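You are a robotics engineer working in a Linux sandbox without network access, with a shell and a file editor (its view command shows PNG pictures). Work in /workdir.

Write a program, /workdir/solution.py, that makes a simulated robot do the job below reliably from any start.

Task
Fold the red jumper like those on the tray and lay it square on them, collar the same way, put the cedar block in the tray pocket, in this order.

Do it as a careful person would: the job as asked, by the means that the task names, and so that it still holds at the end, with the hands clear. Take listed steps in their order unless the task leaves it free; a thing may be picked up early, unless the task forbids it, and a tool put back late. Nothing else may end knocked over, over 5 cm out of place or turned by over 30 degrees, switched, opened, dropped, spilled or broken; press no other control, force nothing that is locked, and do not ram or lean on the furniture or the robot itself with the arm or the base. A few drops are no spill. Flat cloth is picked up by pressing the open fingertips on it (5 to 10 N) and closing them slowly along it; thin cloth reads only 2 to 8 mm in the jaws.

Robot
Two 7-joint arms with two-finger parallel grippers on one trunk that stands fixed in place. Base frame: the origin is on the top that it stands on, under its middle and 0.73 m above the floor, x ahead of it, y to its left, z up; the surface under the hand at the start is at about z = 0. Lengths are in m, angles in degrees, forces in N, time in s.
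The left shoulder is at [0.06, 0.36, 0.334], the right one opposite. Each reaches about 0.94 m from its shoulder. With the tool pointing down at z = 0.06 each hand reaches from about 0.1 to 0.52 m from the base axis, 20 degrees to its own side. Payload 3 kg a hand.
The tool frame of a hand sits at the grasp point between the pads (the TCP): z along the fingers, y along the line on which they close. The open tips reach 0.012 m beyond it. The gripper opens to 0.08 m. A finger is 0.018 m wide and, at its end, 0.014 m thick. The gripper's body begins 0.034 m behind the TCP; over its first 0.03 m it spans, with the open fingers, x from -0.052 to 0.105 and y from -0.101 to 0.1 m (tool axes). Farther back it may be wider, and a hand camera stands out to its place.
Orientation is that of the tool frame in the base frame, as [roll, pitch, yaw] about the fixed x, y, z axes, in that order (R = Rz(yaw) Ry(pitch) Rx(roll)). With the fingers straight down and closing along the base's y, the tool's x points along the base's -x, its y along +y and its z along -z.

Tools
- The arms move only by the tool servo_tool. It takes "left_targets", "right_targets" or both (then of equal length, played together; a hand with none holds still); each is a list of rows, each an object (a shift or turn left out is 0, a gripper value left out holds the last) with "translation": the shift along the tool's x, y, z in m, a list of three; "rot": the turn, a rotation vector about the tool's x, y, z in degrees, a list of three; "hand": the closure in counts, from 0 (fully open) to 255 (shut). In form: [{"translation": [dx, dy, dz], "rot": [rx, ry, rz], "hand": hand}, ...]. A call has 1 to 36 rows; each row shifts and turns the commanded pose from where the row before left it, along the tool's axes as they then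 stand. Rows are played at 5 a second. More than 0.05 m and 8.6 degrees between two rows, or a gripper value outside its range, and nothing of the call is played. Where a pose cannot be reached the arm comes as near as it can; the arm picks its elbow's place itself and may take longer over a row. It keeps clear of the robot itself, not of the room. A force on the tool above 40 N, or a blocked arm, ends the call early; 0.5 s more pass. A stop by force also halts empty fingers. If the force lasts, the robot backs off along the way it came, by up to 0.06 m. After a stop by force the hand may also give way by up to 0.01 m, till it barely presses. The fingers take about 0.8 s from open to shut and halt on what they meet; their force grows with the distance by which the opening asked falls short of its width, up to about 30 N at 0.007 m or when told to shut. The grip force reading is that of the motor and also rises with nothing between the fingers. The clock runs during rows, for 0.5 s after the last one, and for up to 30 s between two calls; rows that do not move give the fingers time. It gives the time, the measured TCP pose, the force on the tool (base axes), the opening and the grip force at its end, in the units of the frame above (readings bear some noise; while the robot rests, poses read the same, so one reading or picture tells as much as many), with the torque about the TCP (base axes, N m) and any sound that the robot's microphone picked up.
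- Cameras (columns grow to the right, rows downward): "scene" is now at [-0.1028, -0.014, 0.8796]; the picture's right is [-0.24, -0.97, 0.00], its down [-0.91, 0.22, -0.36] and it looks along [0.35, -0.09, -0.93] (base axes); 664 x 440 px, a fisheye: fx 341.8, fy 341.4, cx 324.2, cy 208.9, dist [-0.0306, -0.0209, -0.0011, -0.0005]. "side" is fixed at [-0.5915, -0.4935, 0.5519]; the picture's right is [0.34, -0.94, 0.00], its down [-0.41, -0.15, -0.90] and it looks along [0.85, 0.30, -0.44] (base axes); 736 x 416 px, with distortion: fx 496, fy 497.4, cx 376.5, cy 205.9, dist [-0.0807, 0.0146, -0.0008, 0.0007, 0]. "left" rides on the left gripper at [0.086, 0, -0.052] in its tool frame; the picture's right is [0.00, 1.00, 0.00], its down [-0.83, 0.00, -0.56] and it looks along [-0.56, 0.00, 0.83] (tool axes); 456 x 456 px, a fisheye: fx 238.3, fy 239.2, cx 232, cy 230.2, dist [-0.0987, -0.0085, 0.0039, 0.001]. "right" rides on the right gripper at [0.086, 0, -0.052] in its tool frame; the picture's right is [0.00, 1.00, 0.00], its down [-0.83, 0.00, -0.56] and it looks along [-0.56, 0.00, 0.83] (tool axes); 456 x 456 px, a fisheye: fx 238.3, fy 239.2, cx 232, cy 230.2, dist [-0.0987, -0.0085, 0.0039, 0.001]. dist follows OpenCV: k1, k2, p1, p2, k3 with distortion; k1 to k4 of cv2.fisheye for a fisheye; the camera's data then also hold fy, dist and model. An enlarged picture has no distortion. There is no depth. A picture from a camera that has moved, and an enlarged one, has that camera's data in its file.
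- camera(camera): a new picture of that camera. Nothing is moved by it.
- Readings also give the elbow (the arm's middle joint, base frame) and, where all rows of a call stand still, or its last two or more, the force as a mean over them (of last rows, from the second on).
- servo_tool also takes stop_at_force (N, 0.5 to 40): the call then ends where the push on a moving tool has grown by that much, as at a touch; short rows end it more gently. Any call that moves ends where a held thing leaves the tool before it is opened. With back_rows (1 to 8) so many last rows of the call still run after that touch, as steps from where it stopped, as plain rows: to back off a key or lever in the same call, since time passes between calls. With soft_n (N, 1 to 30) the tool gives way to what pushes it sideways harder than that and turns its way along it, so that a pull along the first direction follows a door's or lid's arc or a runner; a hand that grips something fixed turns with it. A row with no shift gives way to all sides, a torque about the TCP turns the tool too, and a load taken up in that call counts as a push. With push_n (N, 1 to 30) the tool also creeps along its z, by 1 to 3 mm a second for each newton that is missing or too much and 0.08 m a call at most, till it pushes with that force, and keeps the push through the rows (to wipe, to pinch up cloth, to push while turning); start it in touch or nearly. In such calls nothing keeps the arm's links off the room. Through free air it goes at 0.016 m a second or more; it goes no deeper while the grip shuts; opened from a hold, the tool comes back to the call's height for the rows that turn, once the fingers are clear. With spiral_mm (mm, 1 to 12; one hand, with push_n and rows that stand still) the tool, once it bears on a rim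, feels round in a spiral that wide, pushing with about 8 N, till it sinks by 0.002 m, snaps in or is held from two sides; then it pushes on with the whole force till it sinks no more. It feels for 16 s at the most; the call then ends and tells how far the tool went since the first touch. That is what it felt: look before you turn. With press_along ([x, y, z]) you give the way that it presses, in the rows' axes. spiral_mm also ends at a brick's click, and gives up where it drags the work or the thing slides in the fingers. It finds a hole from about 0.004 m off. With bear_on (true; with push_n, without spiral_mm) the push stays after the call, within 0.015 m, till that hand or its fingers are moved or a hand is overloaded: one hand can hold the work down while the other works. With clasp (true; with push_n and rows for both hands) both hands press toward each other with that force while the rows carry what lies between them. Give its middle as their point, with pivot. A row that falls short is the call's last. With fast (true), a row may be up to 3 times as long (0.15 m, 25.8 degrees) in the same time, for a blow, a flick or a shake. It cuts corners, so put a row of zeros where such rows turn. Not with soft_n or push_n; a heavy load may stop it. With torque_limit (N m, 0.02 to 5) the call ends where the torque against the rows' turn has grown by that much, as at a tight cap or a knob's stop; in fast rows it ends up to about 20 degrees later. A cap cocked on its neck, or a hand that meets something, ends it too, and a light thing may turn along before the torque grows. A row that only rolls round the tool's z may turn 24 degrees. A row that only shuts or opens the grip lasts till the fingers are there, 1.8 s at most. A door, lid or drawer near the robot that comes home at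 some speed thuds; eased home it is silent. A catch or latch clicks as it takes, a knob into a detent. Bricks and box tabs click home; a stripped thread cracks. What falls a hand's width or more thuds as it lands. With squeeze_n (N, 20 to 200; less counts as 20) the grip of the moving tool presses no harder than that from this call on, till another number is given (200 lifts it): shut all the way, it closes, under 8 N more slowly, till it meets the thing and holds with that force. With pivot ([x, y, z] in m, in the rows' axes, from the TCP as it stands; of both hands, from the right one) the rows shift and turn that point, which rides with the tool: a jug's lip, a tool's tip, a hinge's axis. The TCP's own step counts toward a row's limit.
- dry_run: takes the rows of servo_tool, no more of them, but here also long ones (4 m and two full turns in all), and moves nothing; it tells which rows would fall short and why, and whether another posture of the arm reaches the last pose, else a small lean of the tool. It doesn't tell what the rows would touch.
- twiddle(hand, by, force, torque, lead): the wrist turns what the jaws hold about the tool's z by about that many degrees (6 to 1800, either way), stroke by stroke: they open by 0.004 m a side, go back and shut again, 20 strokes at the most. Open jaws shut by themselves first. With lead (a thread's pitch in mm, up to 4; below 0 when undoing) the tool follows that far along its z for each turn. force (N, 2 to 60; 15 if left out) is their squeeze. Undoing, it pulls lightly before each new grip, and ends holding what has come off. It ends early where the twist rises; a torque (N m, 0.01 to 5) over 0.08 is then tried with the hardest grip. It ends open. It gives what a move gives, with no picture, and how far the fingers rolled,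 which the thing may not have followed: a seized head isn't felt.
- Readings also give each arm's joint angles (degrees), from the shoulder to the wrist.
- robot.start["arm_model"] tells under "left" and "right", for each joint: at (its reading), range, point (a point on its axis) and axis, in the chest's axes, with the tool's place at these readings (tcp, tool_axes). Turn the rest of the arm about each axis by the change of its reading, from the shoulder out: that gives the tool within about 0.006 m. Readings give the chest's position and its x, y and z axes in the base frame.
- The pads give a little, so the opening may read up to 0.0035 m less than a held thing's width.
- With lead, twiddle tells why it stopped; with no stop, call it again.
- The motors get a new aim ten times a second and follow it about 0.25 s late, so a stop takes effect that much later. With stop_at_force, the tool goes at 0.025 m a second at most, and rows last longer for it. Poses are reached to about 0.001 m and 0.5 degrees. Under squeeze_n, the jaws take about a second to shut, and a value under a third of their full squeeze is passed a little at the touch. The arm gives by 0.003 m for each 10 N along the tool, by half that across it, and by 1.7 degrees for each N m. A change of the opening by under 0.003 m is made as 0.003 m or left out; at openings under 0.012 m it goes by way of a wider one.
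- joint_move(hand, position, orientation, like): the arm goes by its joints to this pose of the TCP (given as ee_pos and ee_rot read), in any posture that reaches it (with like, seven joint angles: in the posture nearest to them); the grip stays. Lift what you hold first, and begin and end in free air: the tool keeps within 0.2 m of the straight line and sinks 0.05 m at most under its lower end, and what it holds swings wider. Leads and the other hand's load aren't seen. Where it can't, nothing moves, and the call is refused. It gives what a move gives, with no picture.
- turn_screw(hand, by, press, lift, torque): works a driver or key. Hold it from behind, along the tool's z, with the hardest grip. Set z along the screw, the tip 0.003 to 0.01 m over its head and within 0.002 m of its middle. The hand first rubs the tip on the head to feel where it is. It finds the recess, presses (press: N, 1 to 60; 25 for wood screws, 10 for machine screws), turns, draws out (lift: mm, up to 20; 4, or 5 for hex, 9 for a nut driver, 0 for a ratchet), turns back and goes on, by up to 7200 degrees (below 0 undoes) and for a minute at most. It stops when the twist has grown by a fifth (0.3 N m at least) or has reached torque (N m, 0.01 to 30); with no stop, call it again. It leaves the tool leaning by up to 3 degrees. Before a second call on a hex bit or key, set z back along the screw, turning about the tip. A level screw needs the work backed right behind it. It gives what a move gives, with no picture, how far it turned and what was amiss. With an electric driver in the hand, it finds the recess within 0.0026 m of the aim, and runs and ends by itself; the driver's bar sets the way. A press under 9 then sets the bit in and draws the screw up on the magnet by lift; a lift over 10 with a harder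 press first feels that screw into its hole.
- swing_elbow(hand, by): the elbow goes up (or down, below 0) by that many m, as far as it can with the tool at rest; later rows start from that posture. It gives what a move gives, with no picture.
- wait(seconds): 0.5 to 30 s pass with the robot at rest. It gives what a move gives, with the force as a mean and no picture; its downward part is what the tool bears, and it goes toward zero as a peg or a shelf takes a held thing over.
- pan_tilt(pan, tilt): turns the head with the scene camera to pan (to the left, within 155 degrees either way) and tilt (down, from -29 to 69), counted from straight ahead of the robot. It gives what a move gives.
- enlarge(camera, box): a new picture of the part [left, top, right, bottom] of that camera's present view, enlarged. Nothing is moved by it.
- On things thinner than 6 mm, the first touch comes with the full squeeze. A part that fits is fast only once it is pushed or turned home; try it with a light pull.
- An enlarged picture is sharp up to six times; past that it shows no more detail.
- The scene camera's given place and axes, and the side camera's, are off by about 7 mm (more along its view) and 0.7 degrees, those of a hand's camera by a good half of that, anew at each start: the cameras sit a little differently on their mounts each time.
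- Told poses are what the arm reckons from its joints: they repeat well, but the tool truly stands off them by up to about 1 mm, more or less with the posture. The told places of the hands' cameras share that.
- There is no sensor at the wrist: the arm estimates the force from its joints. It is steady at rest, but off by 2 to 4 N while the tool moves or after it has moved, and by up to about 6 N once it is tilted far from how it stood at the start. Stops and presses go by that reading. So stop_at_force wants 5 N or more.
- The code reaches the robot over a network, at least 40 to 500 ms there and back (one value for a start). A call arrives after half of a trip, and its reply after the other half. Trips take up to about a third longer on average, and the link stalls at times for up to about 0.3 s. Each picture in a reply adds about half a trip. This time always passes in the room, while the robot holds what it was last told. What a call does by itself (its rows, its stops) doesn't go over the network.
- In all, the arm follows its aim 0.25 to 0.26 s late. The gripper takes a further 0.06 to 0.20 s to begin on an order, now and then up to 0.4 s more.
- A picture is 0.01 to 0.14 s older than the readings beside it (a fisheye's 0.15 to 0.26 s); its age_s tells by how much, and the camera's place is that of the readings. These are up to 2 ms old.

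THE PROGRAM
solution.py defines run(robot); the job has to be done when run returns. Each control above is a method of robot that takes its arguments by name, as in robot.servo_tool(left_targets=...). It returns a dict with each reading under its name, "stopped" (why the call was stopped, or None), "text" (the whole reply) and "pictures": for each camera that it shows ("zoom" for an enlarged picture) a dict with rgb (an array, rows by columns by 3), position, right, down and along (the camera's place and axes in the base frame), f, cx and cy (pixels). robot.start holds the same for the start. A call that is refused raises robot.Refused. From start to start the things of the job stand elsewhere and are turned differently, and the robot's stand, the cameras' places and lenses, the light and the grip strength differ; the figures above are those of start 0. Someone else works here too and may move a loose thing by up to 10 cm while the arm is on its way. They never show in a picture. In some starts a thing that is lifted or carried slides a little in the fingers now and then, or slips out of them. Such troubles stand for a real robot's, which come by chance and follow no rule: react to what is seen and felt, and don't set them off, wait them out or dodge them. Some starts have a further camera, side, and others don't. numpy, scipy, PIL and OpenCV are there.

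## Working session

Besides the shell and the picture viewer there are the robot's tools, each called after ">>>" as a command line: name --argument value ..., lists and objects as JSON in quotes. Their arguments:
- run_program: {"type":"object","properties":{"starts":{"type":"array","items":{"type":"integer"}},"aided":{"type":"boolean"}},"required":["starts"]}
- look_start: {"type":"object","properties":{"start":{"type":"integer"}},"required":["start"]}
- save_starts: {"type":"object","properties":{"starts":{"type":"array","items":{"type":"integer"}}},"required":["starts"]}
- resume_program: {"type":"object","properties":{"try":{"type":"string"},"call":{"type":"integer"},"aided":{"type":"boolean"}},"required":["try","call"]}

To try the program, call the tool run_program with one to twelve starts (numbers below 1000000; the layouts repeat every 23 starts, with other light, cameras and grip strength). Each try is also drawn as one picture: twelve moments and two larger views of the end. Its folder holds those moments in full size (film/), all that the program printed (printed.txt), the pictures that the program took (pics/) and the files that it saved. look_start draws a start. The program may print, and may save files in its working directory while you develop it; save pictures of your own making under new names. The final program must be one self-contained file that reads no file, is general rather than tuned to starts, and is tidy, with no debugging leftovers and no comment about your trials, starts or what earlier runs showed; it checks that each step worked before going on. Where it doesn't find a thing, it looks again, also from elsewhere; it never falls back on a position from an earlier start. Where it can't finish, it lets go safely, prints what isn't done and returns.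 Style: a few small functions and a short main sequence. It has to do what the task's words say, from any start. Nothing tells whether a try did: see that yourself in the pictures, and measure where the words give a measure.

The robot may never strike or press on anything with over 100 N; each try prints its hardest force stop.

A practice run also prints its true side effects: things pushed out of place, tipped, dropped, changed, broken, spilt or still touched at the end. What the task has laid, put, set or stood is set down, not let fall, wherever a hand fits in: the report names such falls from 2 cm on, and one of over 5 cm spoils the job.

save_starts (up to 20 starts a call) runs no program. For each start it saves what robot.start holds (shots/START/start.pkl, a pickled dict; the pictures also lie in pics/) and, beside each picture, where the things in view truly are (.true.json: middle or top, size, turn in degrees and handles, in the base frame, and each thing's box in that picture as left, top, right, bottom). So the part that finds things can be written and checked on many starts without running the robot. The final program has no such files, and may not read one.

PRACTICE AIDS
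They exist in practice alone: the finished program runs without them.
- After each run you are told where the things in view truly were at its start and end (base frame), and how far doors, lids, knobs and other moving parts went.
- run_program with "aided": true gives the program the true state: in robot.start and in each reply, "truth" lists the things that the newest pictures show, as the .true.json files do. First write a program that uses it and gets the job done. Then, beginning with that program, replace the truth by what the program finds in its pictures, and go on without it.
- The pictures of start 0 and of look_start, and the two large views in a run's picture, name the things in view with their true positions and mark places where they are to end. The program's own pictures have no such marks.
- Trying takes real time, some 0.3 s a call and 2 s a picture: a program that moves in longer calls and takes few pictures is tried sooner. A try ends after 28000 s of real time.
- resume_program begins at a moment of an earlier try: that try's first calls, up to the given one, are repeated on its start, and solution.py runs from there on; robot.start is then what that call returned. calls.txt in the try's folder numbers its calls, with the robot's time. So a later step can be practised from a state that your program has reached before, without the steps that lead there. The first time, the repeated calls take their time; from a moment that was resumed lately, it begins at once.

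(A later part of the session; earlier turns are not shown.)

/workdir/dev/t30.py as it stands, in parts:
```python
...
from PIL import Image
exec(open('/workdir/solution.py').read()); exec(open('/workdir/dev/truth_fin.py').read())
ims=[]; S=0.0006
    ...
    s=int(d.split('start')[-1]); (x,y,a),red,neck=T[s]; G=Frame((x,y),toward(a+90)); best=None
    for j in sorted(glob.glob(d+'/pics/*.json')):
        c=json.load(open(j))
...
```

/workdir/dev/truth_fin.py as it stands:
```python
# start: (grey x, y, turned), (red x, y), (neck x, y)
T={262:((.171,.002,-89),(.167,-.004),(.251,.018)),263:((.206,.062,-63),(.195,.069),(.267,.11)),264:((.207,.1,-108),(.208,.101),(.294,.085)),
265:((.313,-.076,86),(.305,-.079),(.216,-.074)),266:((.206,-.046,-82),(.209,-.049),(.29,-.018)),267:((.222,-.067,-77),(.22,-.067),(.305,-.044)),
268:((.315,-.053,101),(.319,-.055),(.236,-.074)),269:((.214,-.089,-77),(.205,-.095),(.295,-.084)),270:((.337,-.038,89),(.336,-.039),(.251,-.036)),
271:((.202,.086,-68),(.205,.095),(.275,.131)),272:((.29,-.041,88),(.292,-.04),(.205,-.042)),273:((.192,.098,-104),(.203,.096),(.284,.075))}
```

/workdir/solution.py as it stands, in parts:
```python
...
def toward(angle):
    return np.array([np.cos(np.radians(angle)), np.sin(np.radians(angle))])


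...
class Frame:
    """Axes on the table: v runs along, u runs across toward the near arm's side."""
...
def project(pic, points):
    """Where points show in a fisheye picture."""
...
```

View /workdir/tmp/m.png

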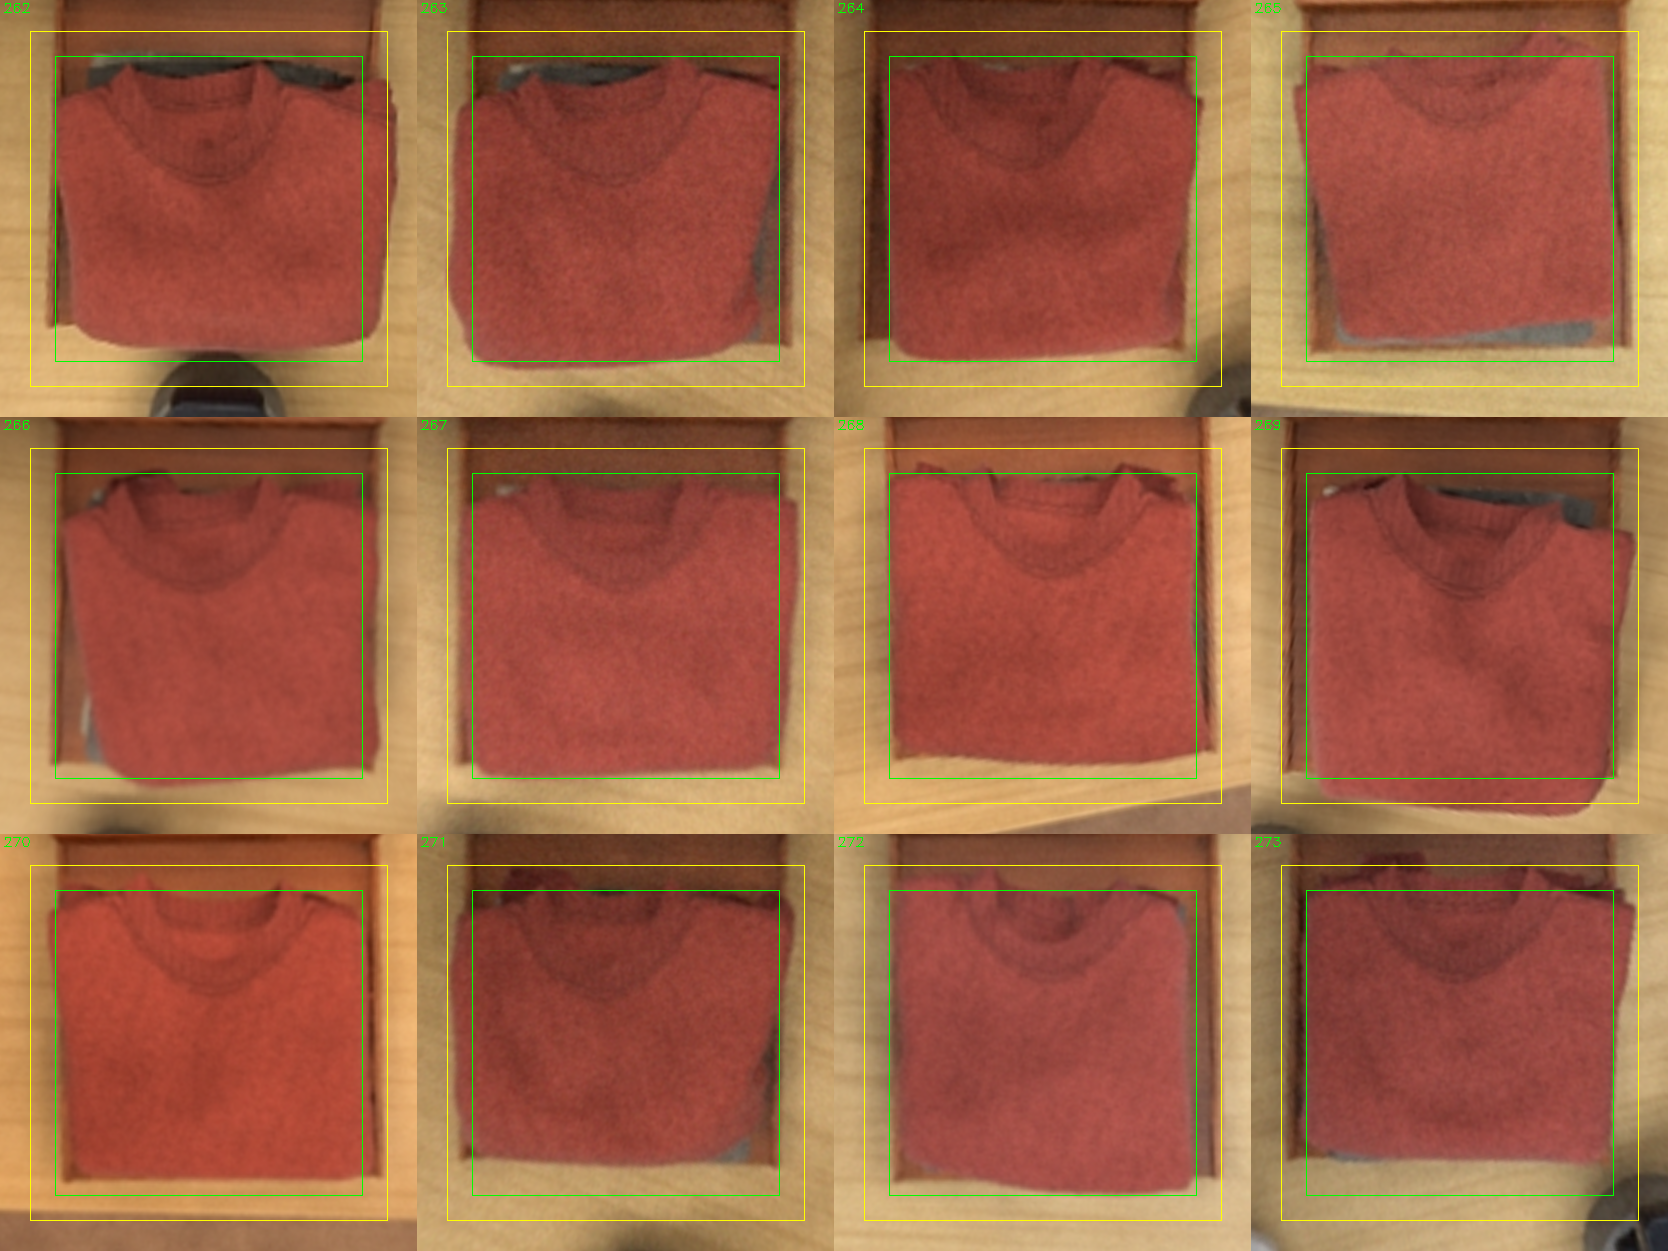

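>>> run_program --starts '[274,275,276,277,278,279,280,281,282,283,284,307]'

```text
start 274: the program ran to its end; ended at 344 s after 160 calls; force stops 1, the hardest at 40 N; side effects: none; picture: runs/038_start274/film.png
truly, at the start (base frame, m): red jumper middle [0.085, -0.594, 0.023], its own corners (two of the hem, then the upper outer ends) [[0.048, -0.535, 0.003], [0.183, -0.672, 0.003], [0.096, -0.665, 0.035], [0.055, -0.577, 0.001]], the middle of its top edge [0.149, -0.589, 0.004], 19% lying open; cedar block middle [-0.004, -0.186, 0.011], turned -44.0 degrees; tray pocket top [0.377, 0.033, 0.006], turned -77.0 degrees; knitwear tray middle [0.259, 0.005, 0.015], turned -77.0 degrees
truly, at the end (base frame, m): red jumper middle [0.205, -0.012, 0.071], its own corners (two of the hem, then the upper outer ends) [[0.287, -0.051, 0.059], [0.287, 0.075, 0.058], [0.262, -0.083, 0.058], [0.24, 0.039, 0.069]], the middle of its top edge [0.289, 0.013, 0.058], 24% lying open; cedar block middle [0.373, 0.033, 0.017], turned 102.0 degrees; tray pocket top [0.377, 0.033, 0.006], turned -77.0 degrees; folded grey jumper middle [0.204, -0.013, 0.044], turned -76.0 degrees; knitwear tray middle [0.259, 0.005, 0.015], turned -77.0 degrees; folded cream jumper middle [0.205, 0.008, 0.019], turned -78.0 degrees

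start 275: the program ran to its end; ended at 883 s after 364 calls; force stops 0; side effects: none; picture: runs/038_start275/film.png
truly, at the start (base frame, m): red jumper middle [0.143, -0.652, 0.023], its own corners (two of the hem, then the upper outer ends) [[0.138, -0.581, 0.003], [0.192, -0.766, 0.003], [0.119, -0.719, 0.035], [0.124, -0.623, 0.001]], the middle of its top edge [0.202, -0.676, 0.004], 19% lying open; cedar block middle [0.029, -0.136, 0.011], turned 151.0 degrees; tray pocket top [0.38, 0.025, 0.006], turned -93.0 degrees; knitwear tray middle [0.259, 0.03, 0.015], turned -93.0 degrees
truly, at the end (base frame, m): red jumper middle [0.211, 0.026, 0.069], its own corners (two of the hem, then the upper outer ends) [[0.294, -0.048, 0.057], [0.294, 0.09, 0.064], [0.269, -0.05, 0.059], [0.266, 0.084, 0.067]], the middle of its top edge [0.296, 0.024, 0.062], 24% lying open; cedar block middle [0.39, 0.026, 0.017], turned -93.0 degrees; tray pocket top [0.38, 0.025, 0.006], turned -93.0 degrees; folded grey jumper middle [0.201, 0.028, 0.044], turned -91.0 degrees; knitwear tray middle [0.259, 0.031, 0.015], turned -93.0 degrees; folded cream jumper middle [0.209, 0.035, 0.019], turned -94.0 degrees
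Trying again: the jumper isn't square
Trying again: the body isn't folded in half

start 276: the program ran to its end; ended at 412 s after 173 calls; force stops 1, the hardest at 40 N; side effects: none; picture: runs/038_start276/film.png
truly, at the start (base frame, m): red jumper middle [0.144, -0.689, 0.023], its own corners (two of the hem, then the upper outer ends) [[0.121, -0.622, 0.003], [0.22, -0.787, 0.003], [0.138, -0.76, 0.035], [0.118, -0.665, 0.001]], the middle of its top edge [0.207, -0.698, 0.004], 19% lying open; cedar block middle [0.006, -0.122, 0.011], turned 39.0 degrees; tray pocket top [0.372, -0.019, 0.006], turned -111.0 degrees; knitwear tray middle [0.259, 0.025, 0.015], turned -111.0 degrees; folded grey jumper middle [0.203, 0.041, 0.044], turned -110.0 degrees; folded cream jumper middle [0.208, 0.046, 0.019], turned -113.0 degrees
truly, at the end (base frame, m): red jumper middle [0.207, 0.038, 0.071], its own corners (two of the hem, then the upper outer ends) [[0.241, -0.056, 0.062], [0.321, 0.058, 0.06], [0.208, -0.054, 0.058], [0.277, 0.048, 0.068]], the middle of its top edge [0.289, 0.006, 0.06], 23% lying open; cedar block middle [0.364, -0.013, 0.017], turned -111.0 degrees; tray pocket top [0.372, -0.019, 0.006], turned -111.0 degrees; folded grey jumper middle [0.203, 0.041, 0.044], turned -110.0 degrees; knitwear tray middle [0.259, 0.025, 0.015], turned -111.0 degrees; folded cream jumper middle [0.208, 0.046, 0.019], turned -113.0 degrees

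start 277: the program ran to its end; ended at 399 s after 193 calls; force stops 1, the hardest at 40 N; side effects: none; picture: runs/038_start277/film.png
truly, at the start (base frame, m): red jumper middle [0.163, -0.692, 0.023], its own corners (two of the hem, then the upper outer ends) [[0.114, -0.642, 0.003], [0.275, -0.747, 0.003], [0.189, -0.759, 0.035], [0.13, -0.682, 0.001]], the middle of its top edge [0.224, -0.673, 0.004], 19% lying open; cedar block middle [0.013, -0.156, 0.011], turned 9.0 degrees; tray pocket top [0.369, 0.094, 0.006], turned -90.0 degrees; knitwear tray middle [0.248, 0.095, 0.015], turned -90.0 degrees
truly, at the end (base frame, m): red jumper middle [0.19, 0.093, 0.071], its own corners (two of the hem, then the upper outer ends) [[0.263, 0.026, 0.07], [0.263, 0.162, 0.066], [0.261, 0.033, 0.058], [0.236, 0.141, 0.067]], the middle of its top edge [0.271, 0.092, 0.059], 22% lying open; cedar block middle [0.368, 0.094, 0.017], turned -90.0 degrees; tray pocket top [0.369, 0.094, 0.006], turned -90.0 degrees; folded grey jumper middle [0.19, 0.09, 0.044], turned -89.0 degrees; knitwear tray middle [0.248, 0.095, 0.015], turned -90.0 degrees; folded cream jumper middle [0.196, 0.098, 0.019], turned -92.0 degrees
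Trying again: stopped in row 6 (right hand): the held thing left the tool; the commanded pose is now the measured one
Trying again: stopped in row 3 (left hand): the held thing left the tool; the commanded pose is now the measured one

start 278: the program ran to its end; ended at 327 s after 146 calls; force stops 0; side effects: none; picture: runs/038_start278/film.png
truly, at the start (base frame, m): red jumper middle [0.268, 0.689, 0.023], its own corners (two of the hem, then the upper outer ends) [[0.296, 0.624, 0.003], [0.184, 0.78, 0.003], [0.268, 0.76, 0.035], [0.296, 0.667, 0.001]], the middle of its top edge [0.205, 0.692, 0.004], 18% lying open; cedar block middle [0.408, 0.178, 0.011], turned -119.0 degrees; tray pocket top [0.141, -0.059, 0.006], turned 96.0 degrees; folded grey jumper middle [0.319, -0.034, 0.044], turned 98.0 degrees; folded cream jumper middle [0.317, -0.048, 0.019], turned 95.0 degrees; knitwear tray middle [0.262, -0.046, 0.015], turned 96.0 degrees
truly, at the end (base frame, m): red jumper middle [0.33, -0.033, 0.069], its own corners (two of the hem, then the upper outer ends) [[0.246, 0.012, 0.059], [0.262, -0.109, 0.061], [0.252, 0.024, 0.058], [0.29, -0.076, 0.067]], the middle of its top edge [0.245, -0.046, 0.059], 24% lying open; cedar block middle [0.137, -0.062, 0.017], turned -83.0 degrees; tray pocket top [0.141, -0.059, 0.006], turned 96.0 degrees; folded grey jumper middle [0.319, -0.034, 0.044], turned 98.0 degrees; knitwear tray middle [0.262, -0.046, 0.015], turned 96.0 degrees; folded cream jumper middle [0.317, -0.048, 0.019], turned 95.0 degrees

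start 279: the program ran to its end; ended at 366 s after 159 calls; force stops 0; side effects: none; picture: runs/038_start279/film.png
truly, at the start (base frame, m): red jumper middle [0.287, 0.67, 0.023], its own corners (two of the hem, then the upper outer ends) [[0.311, 0.604, 0.003], [0.208, 0.766, 0.003], [0.291, 0.741, 0.035], [0.313, 0.647, 0.001]], the middle of its top edge [0.224, 0.677, 0.004], 19% lying open; cedar block middle [0.371, 0.134, 0.011], turned 21.0 degrees; tray pocket top [0.12, -0.032, 0.006], turned 83.0 degrees; folded grey jumper middle [0.299, -0.048, 0.044], turned 84.0 degrees; folded cream jumper middle [0.291, -0.055, 0.019], turned 82.0 degrees; knitwear tray middle [0.241, -0.047, 0.015], turned 83.0 degrees
truly, at the end (base frame, m): red jumper middle [0.301, -0.051, 0.069], its own corners (two of the hem, then the upper outer ends) [[0.251, 0.015, 0.071], [0.214, -0.113, 0.061], [0.231, -0.007, 0.058], [0.252, -0.078, 0.066]], the middle of its top edge [0.211, -0.042, 0.061], 23% lying open; cedar block middle [0.113, -0.074, 0.017], turned 84.0 degrees; tray pocket top [0.12, -0.032, 0.006], turned 83.0 degrees; folded grey jumper middle [0.299, -0.049, 0.044], turned 84.0 degrees; knitwear tray middle [0.241, -0.047, 0.015], turned 83.0 degrees; folded cream jumper middle [0.291, -0.055, 0.019], turned 82.0 degrees
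Trying again: the block isn't where it was

start 280: the program ran to its end; ended at 377 s after 167 calls; force stops 0; side effects: none; picture: runs/038_start280/film.png
truly, at the start (base frame, m): red jumper middle [0.197, -0.608, 0.023], its own corners (two of the hem, then the upper outer ends) [[0.158, -0.55, 0.003], [0.297, -0.683, 0.003], [0.21, -0.679, 0.035], [0.167, -0.592, 0.001]], the middle of its top edge [0.26, -0.601, 0.004], 19% lying open; cedar block middle [0.0, -0.117, 0.011], turned -96.0 degrees; tray pocket top [0.391, 0.06, 0.006], turned -89.0 degrees; knitwear tray middle [0.27, 0.057, 0.015], turned -89.0 degrees; folded grey jumper middle [0.212, 0.05, 0.044], turned -87.0 degrees; folded cream jumper middle [0.217, 0.058, 0.019], turned -90.0 degrees
truly, at the end (base frame, m): red jumper middle [0.218, 0.051, 0.07], its own corners (two of the hem, then the upper outer ends) [[0.298, 0.005, 0.059], [0.294, 0.123, 0.064], [0.284, -0.012, 0.058], [0.263, 0.096, 0.066]], the middle of its top edge [0.301, 0.06, 0.064], 23% lying open; cedar block middle [0.392, 0.054, 0.017], turned 90.0 degrees; tray pocket top [0.391, 0.06, 0.006], turned -89.0 degrees; folded grey jumper middle [0.212, 0.05, 0.044], turned -87.0 degrees; knitwear tray middle [0.27, 0.057, 0.015], turned -89.0 degrees; folded cream jumper middle [0.217, 0.058, 0.019], turned -90.0 degrees
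Trying again: the block isn't in the pocket

start 281: the program ran to its end; ended at 394 s after 185 calls; force stops 1, the hardest at 40 N; side effects: none; picture: runs/038_start281/film.png
truly, at the start (base frame, m): red jumper middle [0.126, -0.657, 0.023], its own corners (two of the hem, then the upper outer ends) [[0.093, -0.595, 0.003], [0.217, -0.742, 0.003], [0.131, -0.729, 0.035], [0.097, -0.638, 0.001]], the middle of its top edge [0.189, -0.656, 0.004], 19% lying open; cedar block middle [0.004, -0.183, 0.011], turned 82.0 degrees; tray pocket top [0.383, -0.029, 0.006], turned -93.0 degrees; knitwear tray middle [0.262, -0.023, 0.015], turned -93.0 degrees; folded grey jumper middle [0.204, -0.025, 0.044], turned -92.0 degrees
truly, at the end (base frame, m): red jumper middle [0.197, -0.025, 0.071], its own corners (two of the hem, then the upper outer ends) [[0.267, -0.075, 0.058], [0.279, 0.051, 0.068], [0.249, -0.098, 0.059], [0.246, -0.004, 0.062]], the middle of its top edge [0.289, -0.02, 0.059], 23% lying open; cedar block middle [0.381, -0.024, 0.017], turned -93.0 degrees; tray pocket top [0.383, -0.029, 0.006], turned -93.0 degrees; folded grey jumper middle [0.204, -0.025, 0.044], turned -92.0 degrees; knitwear tray middle [0.262, -0.023, 0.015], turned -93.0 degrees; folded cream jumper middle [0.213, -0.017, 0.019], turned -95.0 degrees
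Trying again: the block slipped out

start 282: the program ran to its end; ended at 382 s after 161 calls; force stops 0; side effects: none; picture: runs/038_start282/film.png
truly, at the start (base frame, m): red jumper middle [0.278, 0.681, 0.023], its own corners (two of the hem, then the upper outer ends) [[0.302, 0.615, 0.003], [0.199, 0.777, 0.003], [0.282, 0.752, 0.035], [0.304, 0.658, 0.001]], the middle of its top edge [0.215, 0.688, 0.004], 19% lying open; cedar block middle [0.404, 0.185, 0.011], turned 87.0 degrees; tray pocket top [0.151, -0.033, 0.006], turned 86.0 degrees; folded grey jumper middle [0.33, -0.039, 0.044], turned 88.0 degrees; folded cream jumper middle [0.321, -0.046, 0.019], turned 85.0 degrees; knitwear tray middle [0.272, -0.041, 0.015], turned 86.0 degrees
truly, at the end (base frame, m): red jumper middle [0.329, -0.041, 0.07], its own corners (two of the hem, then the upper outer ends) [[0.265, 0.031, 0.066], [0.234, -0.104, 0.068], [0.259, 0.017, 0.058], [0.281, -0.08, 0.07]], the middle of its top edge [0.246, -0.035, 0.063], 23% lying open; cedar block middle [0.147, -0.035, 0.017], turned -95.0 degrees; tray pocket top [0.151, -0.033, 0.006], turned 86.0 degrees; folded grey jumper middle [0.33, -0.039, 0.044], turned 88.0 degrees; knitwear tray middle [0.272, -0.041, 0.015], turned 86.0 degrees; folded cream jumper middle [0.321, -0.046, 0.019], turned 85.0 degrees
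Trying again: the fingers missed the block

start 283: the program ran to its end; ended at 401 s after 177 calls; force stops 0; side effects: none; picture: runs/038_start283/film.png
truly, at the start (base frame, m): red jumper middle [0.14, -0.67, 0.023], its own corners (two of the hem, then the upper outer ends) [[0.121, -0.602, 0.003], [0.212, -0.772, 0.003], [0.131, -0.741, 0.035], [0.116, -0.645, 0.001]], the middle of its top edge [0.203, -0.682, 0.004], 19% lying open; cedar block middle [-0.001, -0.14, 0.011], turned -92.0 degrees; tray pocket top [0.368, -0.014, 0.006], turned -92.0 degrees; knitwear tray middle [0.247, -0.008, 0.015], turned -92.0 degrees; folded grey jumper middle [0.189, -0.011, 0.044], turned -91.0 degrees; folded cream jumper middle [0.197, -0.004, 0.019], turned -94.0 degrees
truly, at the end (base frame, m): red jumper middle [0.188, -0.012, 0.071], its own corners (two of the hem, then the upper outer ends) [[0.236, -0.088, 0.073], [0.273, 0.073, 0.065], [0.258, -0.057, 0.058], [0.242, 0.005, 0.062]], the middle of its top edge [0.28, -0.005, 0.057], 22% lying open; cedar block middle [0.367, -0.013, 0.017], turned 86.0 degrees; tray pocket top [0.368, -0.014, 0.006], turned -92.0 degrees; folded grey jumper middle [0.189, -0.011, 0.044], turned -91.0 degrees; knitwear tray middle [0.247, -0.008, 0.015], turned -92.0 degrees; folded cream jumper middle [0.197, -0.004, 0.019], turned -94.0 degrees
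Trying again: stopped in row 3 (left hand): the held thing left the tool; the commanded pose is now the measured one

start 284: the program ran to its end; ended at 342 s after 147 calls; force stops 2, the hardest at 40 N; side effects: none; picture: runs/038_start284/film.png
truly, at the start (base frame, m): red jumper middle [0.258, 0.582, 0.023], its own corners (two of the hem, then the upper outer ends) [[0.291, 0.521, 0.003], [0.166, 0.667, 0.003], [0.252, 0.654, 0.035], [0.287, 0.564, 0.001]], the middle of its top edge [0.194, 0.581, 0.004], 19% lying open; cedar block middle [0.339, 0.055, 0.011], turned 35.0 degrees; tray pocket top [0.112, -0.125, 0.006], turned 88.0 degrees
truly, at the end (base frame, m): red jumper middle [0.291, -0.122, 0.069], its own corners (two of the hem, then the upper outer ends) [[0.231, -0.045, 0.067], [0.227, -0.224, 0.065], [0.208, -0.069, 0.058], [0.253, -0.183, 0.065]], the middle of its top edge [0.208, -0.119, 0.064], 23% lying open; cedar block middle [0.122, -0.127, 0.017], turned 89.0 degrees; tray pocket top [0.112, -0.125, 0.006], turned 88.0 degrees; folded grey jumper middle [0.291, -0.126, 0.044], turned 89.0 degrees; folded cream jumper middle [0.284, -0.133, 0.019], turned 87.0 degrees; knitwear tray middle [0.233, -0.129, 0.015], turned 88.0 degrees

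start 307: the program ran to its end; ended at 404 s after 193 calls; force stops 0; side effects: none; picture: runs/038_start307/film.png
truly, at the start (base frame, m): red jumper middle [0.258, 0.582, 0.023], its own corners (two of the hem, then the upper outer ends) [[0.291, 0.521, 0.003], [0.166, 0.667, 0.003], [0.252, 0.654, 0.035], [0.287, 0.564, 0.001]], the middle of its top edge [0.194, 0.581, 0.004], 19% lying open; cedar block middle [0.339, 0.055, 0.011], turned 35.0 degrees; tray pocket top [0.112, -0.125, 0.006], turned 88.0 degrees; folded grey jumper middle [0.291, -0.126, 0.044], turned 89.0 degrees; folded cream jumper middle [0.284, -0.133, 0.019], turned 87.0 degrees
truly, at the end (base frame, m): red jumper middle [0.279, -0.129, 0.069], its own corners (two of the hem, then the upper outer ends) [[0.211, -0.054, 0.066], [0.181, -0.196, 0.046], [0.205, -0.052, 0.058], [0.235, -0.177, 0.068]], the middle of its top edge [0.194, -0.126, 0.057], 25% lying open; cedar block middle [0.106, -0.125, 0.017], turned 90.0 degrees; tray pocket top [0.112, -0.125, 0.006], turned 88.0 degrees; folded grey jumper middle [0.292, -0.126, 0.044], turned 89.0 degrees; folded cream jumper middle [0.284, -0.133, 0.019], turned 87.0 degrees; knitwear tray middle [0.233, -0.129, 0.015], turned 88.0 degrees
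Trying again: the block isn't where it was
Trying again: the block slipped out
```

```bash
cd /workdir; cat >> dev/truth_fin.py <<'E'
T.update({274:((.204,-.013,-76),(.205,-.012),(.289,.013)),275:((.201,.028,-91),(.211,.026),(.296,.024)),276:((.203,.041,-110),(.207,.038),(.289,.006)),
277:((.19,.09,-89),(.19,.093),(.271,.092)),278:((.319,-.034,98),(.33,-.033),(.245,-.046)),279:((.299,-.049,84),(.301,-.051),(.211,-.042)),
280:((.212,.05,-87),(.218,.051),(.301,.06)),281:((.204,-.025,-92),(.197,-.025),(.289,-.02)),282:((.33,-.039,88),(.329,-.041),(.246,-.035)),
283:((.189,-.011,-91),(.188,-.012),(.28,-.005)),284:((.291,-.126,89),(.291,-.122),(.208,-.119)),307:((.292,-.126,89),(.279,-.129),(.194,-.126))})
E
python3 dev/t30.py 038
```

```text
274 174_left.json true centre [0.001 0.001] neck [0.005 0.089] size [0.194 0.185] edges out(+) [ 0.003  0.006 -0.001  0.003] fill 0.95
275 396_left.json true centre [-0.002  0.01 ] neck [-0.002  0.095] size [0.197 0.17 ] edges out(+) [ 0.007  0.006 -0.024  0.011] fill 0.98
276 190_left.json true centre [-0.001  0.005] neck [-0.003  0.093] size [0.186 0.182] edges out(+) [ 0.002 -0.    -0.005  0.004] fill 0.91
277 193_left.json true centre [0.003 0.   ] neck [0.001 0.081] size [0.188 0.167] edges out(+) [-0.001  0.005 -0.013 -0.003] fill 0.96
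278 159_right.json true centre [-0.001 -0.011] neck [-0.002  0.075] size [0.198 0.174] edges out(+) [ 0.01   0.004 -0.003 -0.006] fill 0.97
279 169_right.json true centre [-0.002 -0.002] neck [-0.002  0.088] size [0.18  0.182] edges out(+) [ 0.002 -0.006 -0.006  0.005] fill 0.97
280 179_left.json true centre [0.001 0.006] neck [0.005 0.089] size [0.188 0.17 ] edges out(+) [ 0.006 -0.002 -0.019  0.006] fill 0.97
281 200_left.json true centre [-0.    -0.007] neck [0.008 0.085] size [0.184 0.182] edges out(+) [-0.001  0.001  0.003 -0.005] fill 0.97
282 174_right.json true centre [-0.002  0.001] neck [0.001 0.084] size [0.185 0.18 ] edges out(+) [ 0.004 -0.003 -0.008  0.005] fill 0.95
283 177_left.json true centre [-0.001 -0.001] neck [0.008 0.091] size [0.177 0.185] edges out(+) [-0.002 -0.004  0.     0.002] fill 0.95
284 159_right.json true centre [0.004 0.   ] neck [0.006 0.083] size [0.186 0.186] edges out(+) [ 0.003 -0.001  0.001  0.003] fill 0.88
307 172_right.json true centre [-0.003  0.013] neck [-0.002  0.098] size [0.198 0.187] edges out(+) [ 0.006  0.008 -0.009  0.014] fill 0.94
```

View /workdir/tmp/m.png

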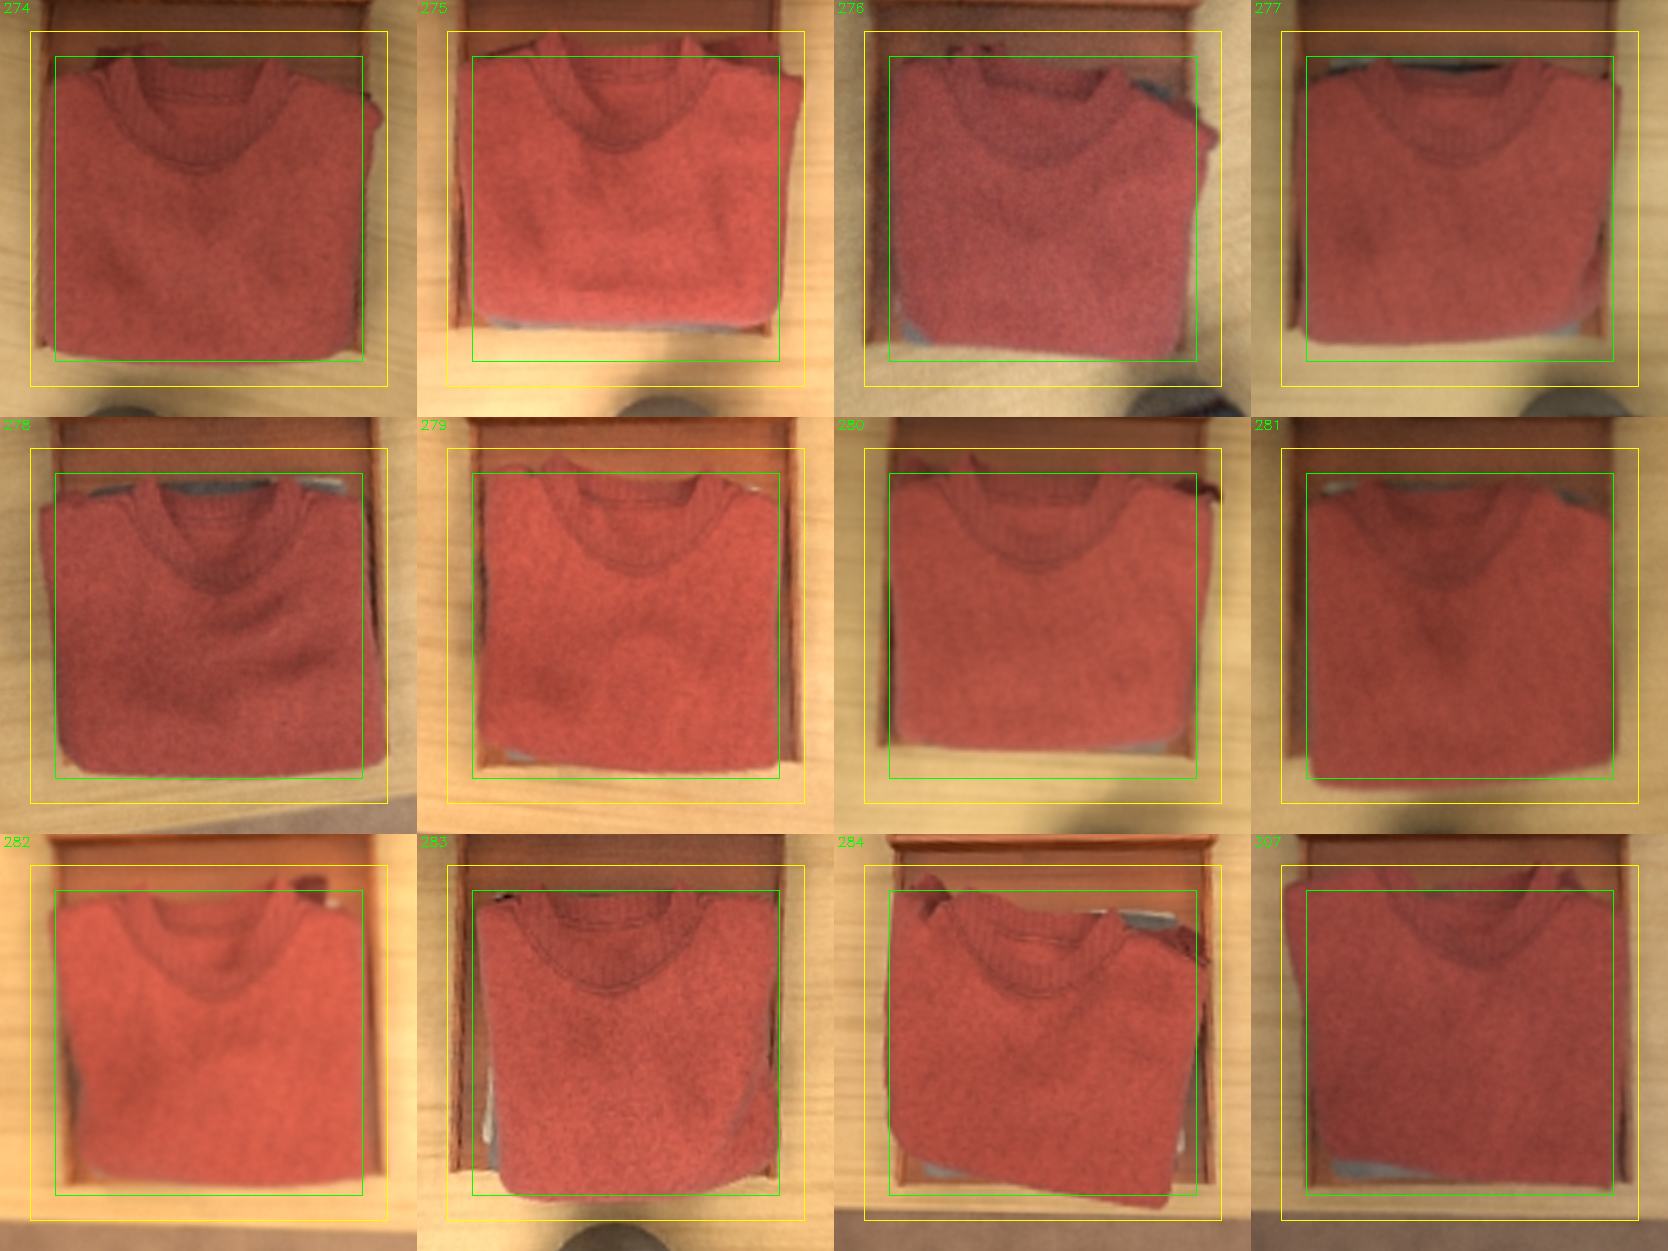

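```bash
cd /workdir; cmp solution.py runs/038_start307/solution.py && cmp solution.py runs/037_start262/solution.py && echo same; grep -nE "open\(|pickle|#dbg|truth" solution.py; cat > dev/t31.py <<'E'
import os,glob,json,sys
from PIL import Image
exec(open('/workdir/solution.py').read()); exec(open('/workdir/dev/truth_fin.py').read())
ims=[]; S=0.0012
for d in sorted(glob.glob('/workdir/runs/03[78]_*')):
    s=int(d.split('start')[-1]); (x,y,a),red,neck=T[s]; G=Frame((x,y),toward(a+90))
    best=[j for j in sorted(glob.glob(d+'/pics/*.json')) if 'scene' not in j and 'side' not in j][-1]
    pic={k:np.array(v) if isinstance(v,list) else v for k,v in json.load(open(best)).items()}; pic['rgb']=np.array(Image.open(best[:-4]+'png').convert('RGB'))
    U,V=np.meshgrid(np.arange(0.15,-0.15,-S),np.arange(0.24,-0.15,-S))
    P=np.dstack([G.origin+U[...,None]*G.side+V[...,None]*G.along,np.full(U.shape,0.04)])
    px=project(pic,P).astype(np.float32); im=cv2.remap(pic['rgb'],px[...,0],px[...,1],cv2.INTER_CUBIC)[...,::-1].copy()
    cv2.putText(im,str(s),(3,12),0,0.45,(0,255,0),1); ims.append(im)
cv2.imwrite('/workdir/tmp/m.png',np.vstack([np.hstack(ims[i:i+6]) for i in range(0,len(ims),6)]))
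E
python3 dev/t31.py
```

```text
same
```

View /workdir/tmp/m.png

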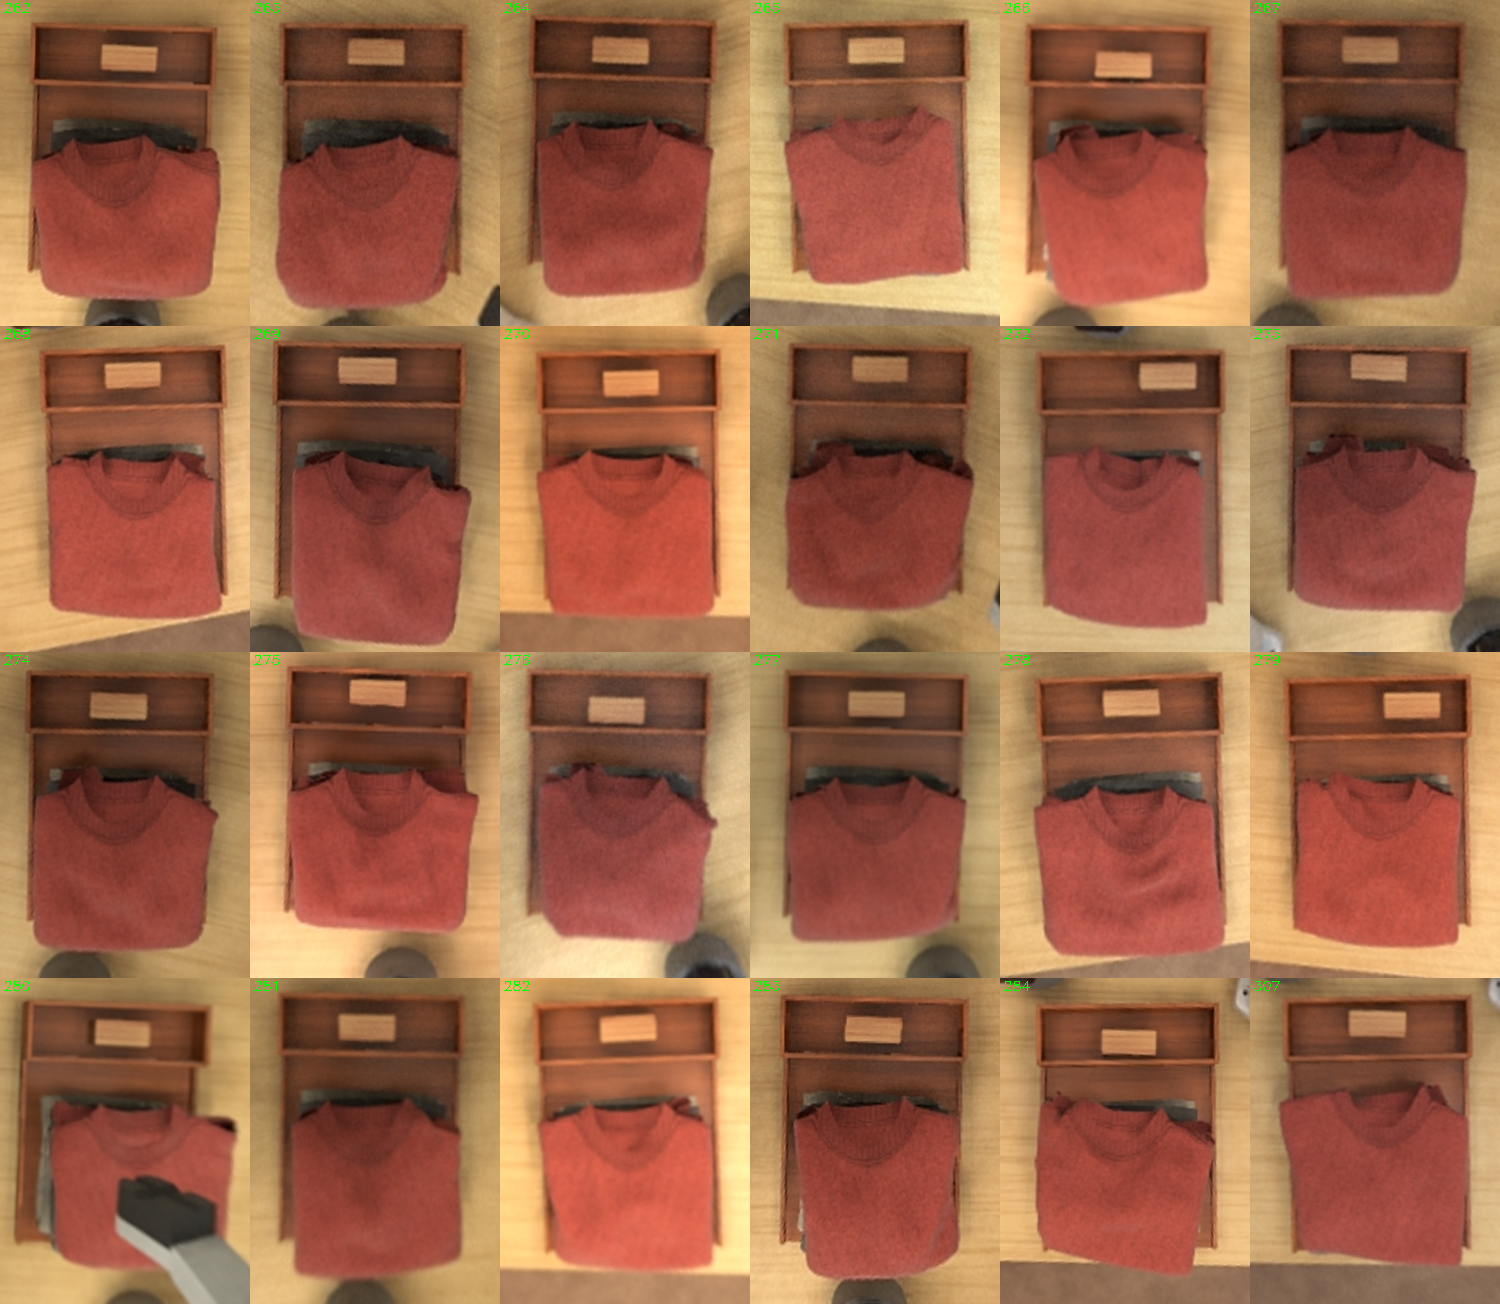

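```bash
cd /workdir; for s in 037_start263 038_start277 038_start283 038_start281 038_start307; do echo "$s dry_runs: $(grep dry_run runs/$s/calls.txt | cut -d' ' -f2 | tr '\n' ' ')"; done; grep -h -v -E "s (servo_tool|joint_move|camera|dry_run|swing_elbow|pan_tilt)$" runs/03[78]_*/calls.txt | head -20; cat runs/03[78]_*/printed.txt | sort | uniq -c; ls runs | grep ^007
```

```text
037_start263 dry_runs: 28.2 60.4 76.0 388.2 401.4 
038_start277 dry_runs: 26.1 52.0 62.9 353.0 372.8 382.4 
038_start283 dry_runs: 27.2 39.3 351.7 362.7 371.1 381.4 
038_start281 dry_runs: 27.8 39.1 67.1 76.8 361.9 371.9 
038_start307 dry_runs: 26.2 47.0 59.2 319.9 332.1 349.4 359.9 379.1 388.3 
      1 Trying again: stopped in row 2 (right hand): the held thing left the tool; the commanded pose is now the measured one
      2 Trying again: stopped in row 3 (left hand): the held thing left the tool; the commanded pose is now the measured one
      1 Trying again: stopped in row 6 (right hand): the held thing left the tool; the commanded pose is now the measured one
      1 Trying again: the block isn't in the pocket
      3 Trying again: the block isn't where it was
      2 Trying again: the block slipped out
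      1 Trying again: the body isn't folded in half
      2 Trying again: the fingers missed the block
      1 Trying again: the jumper isn't square
007_start100
007_start123
007_start31
007_start54
007_start77
007_start8
```

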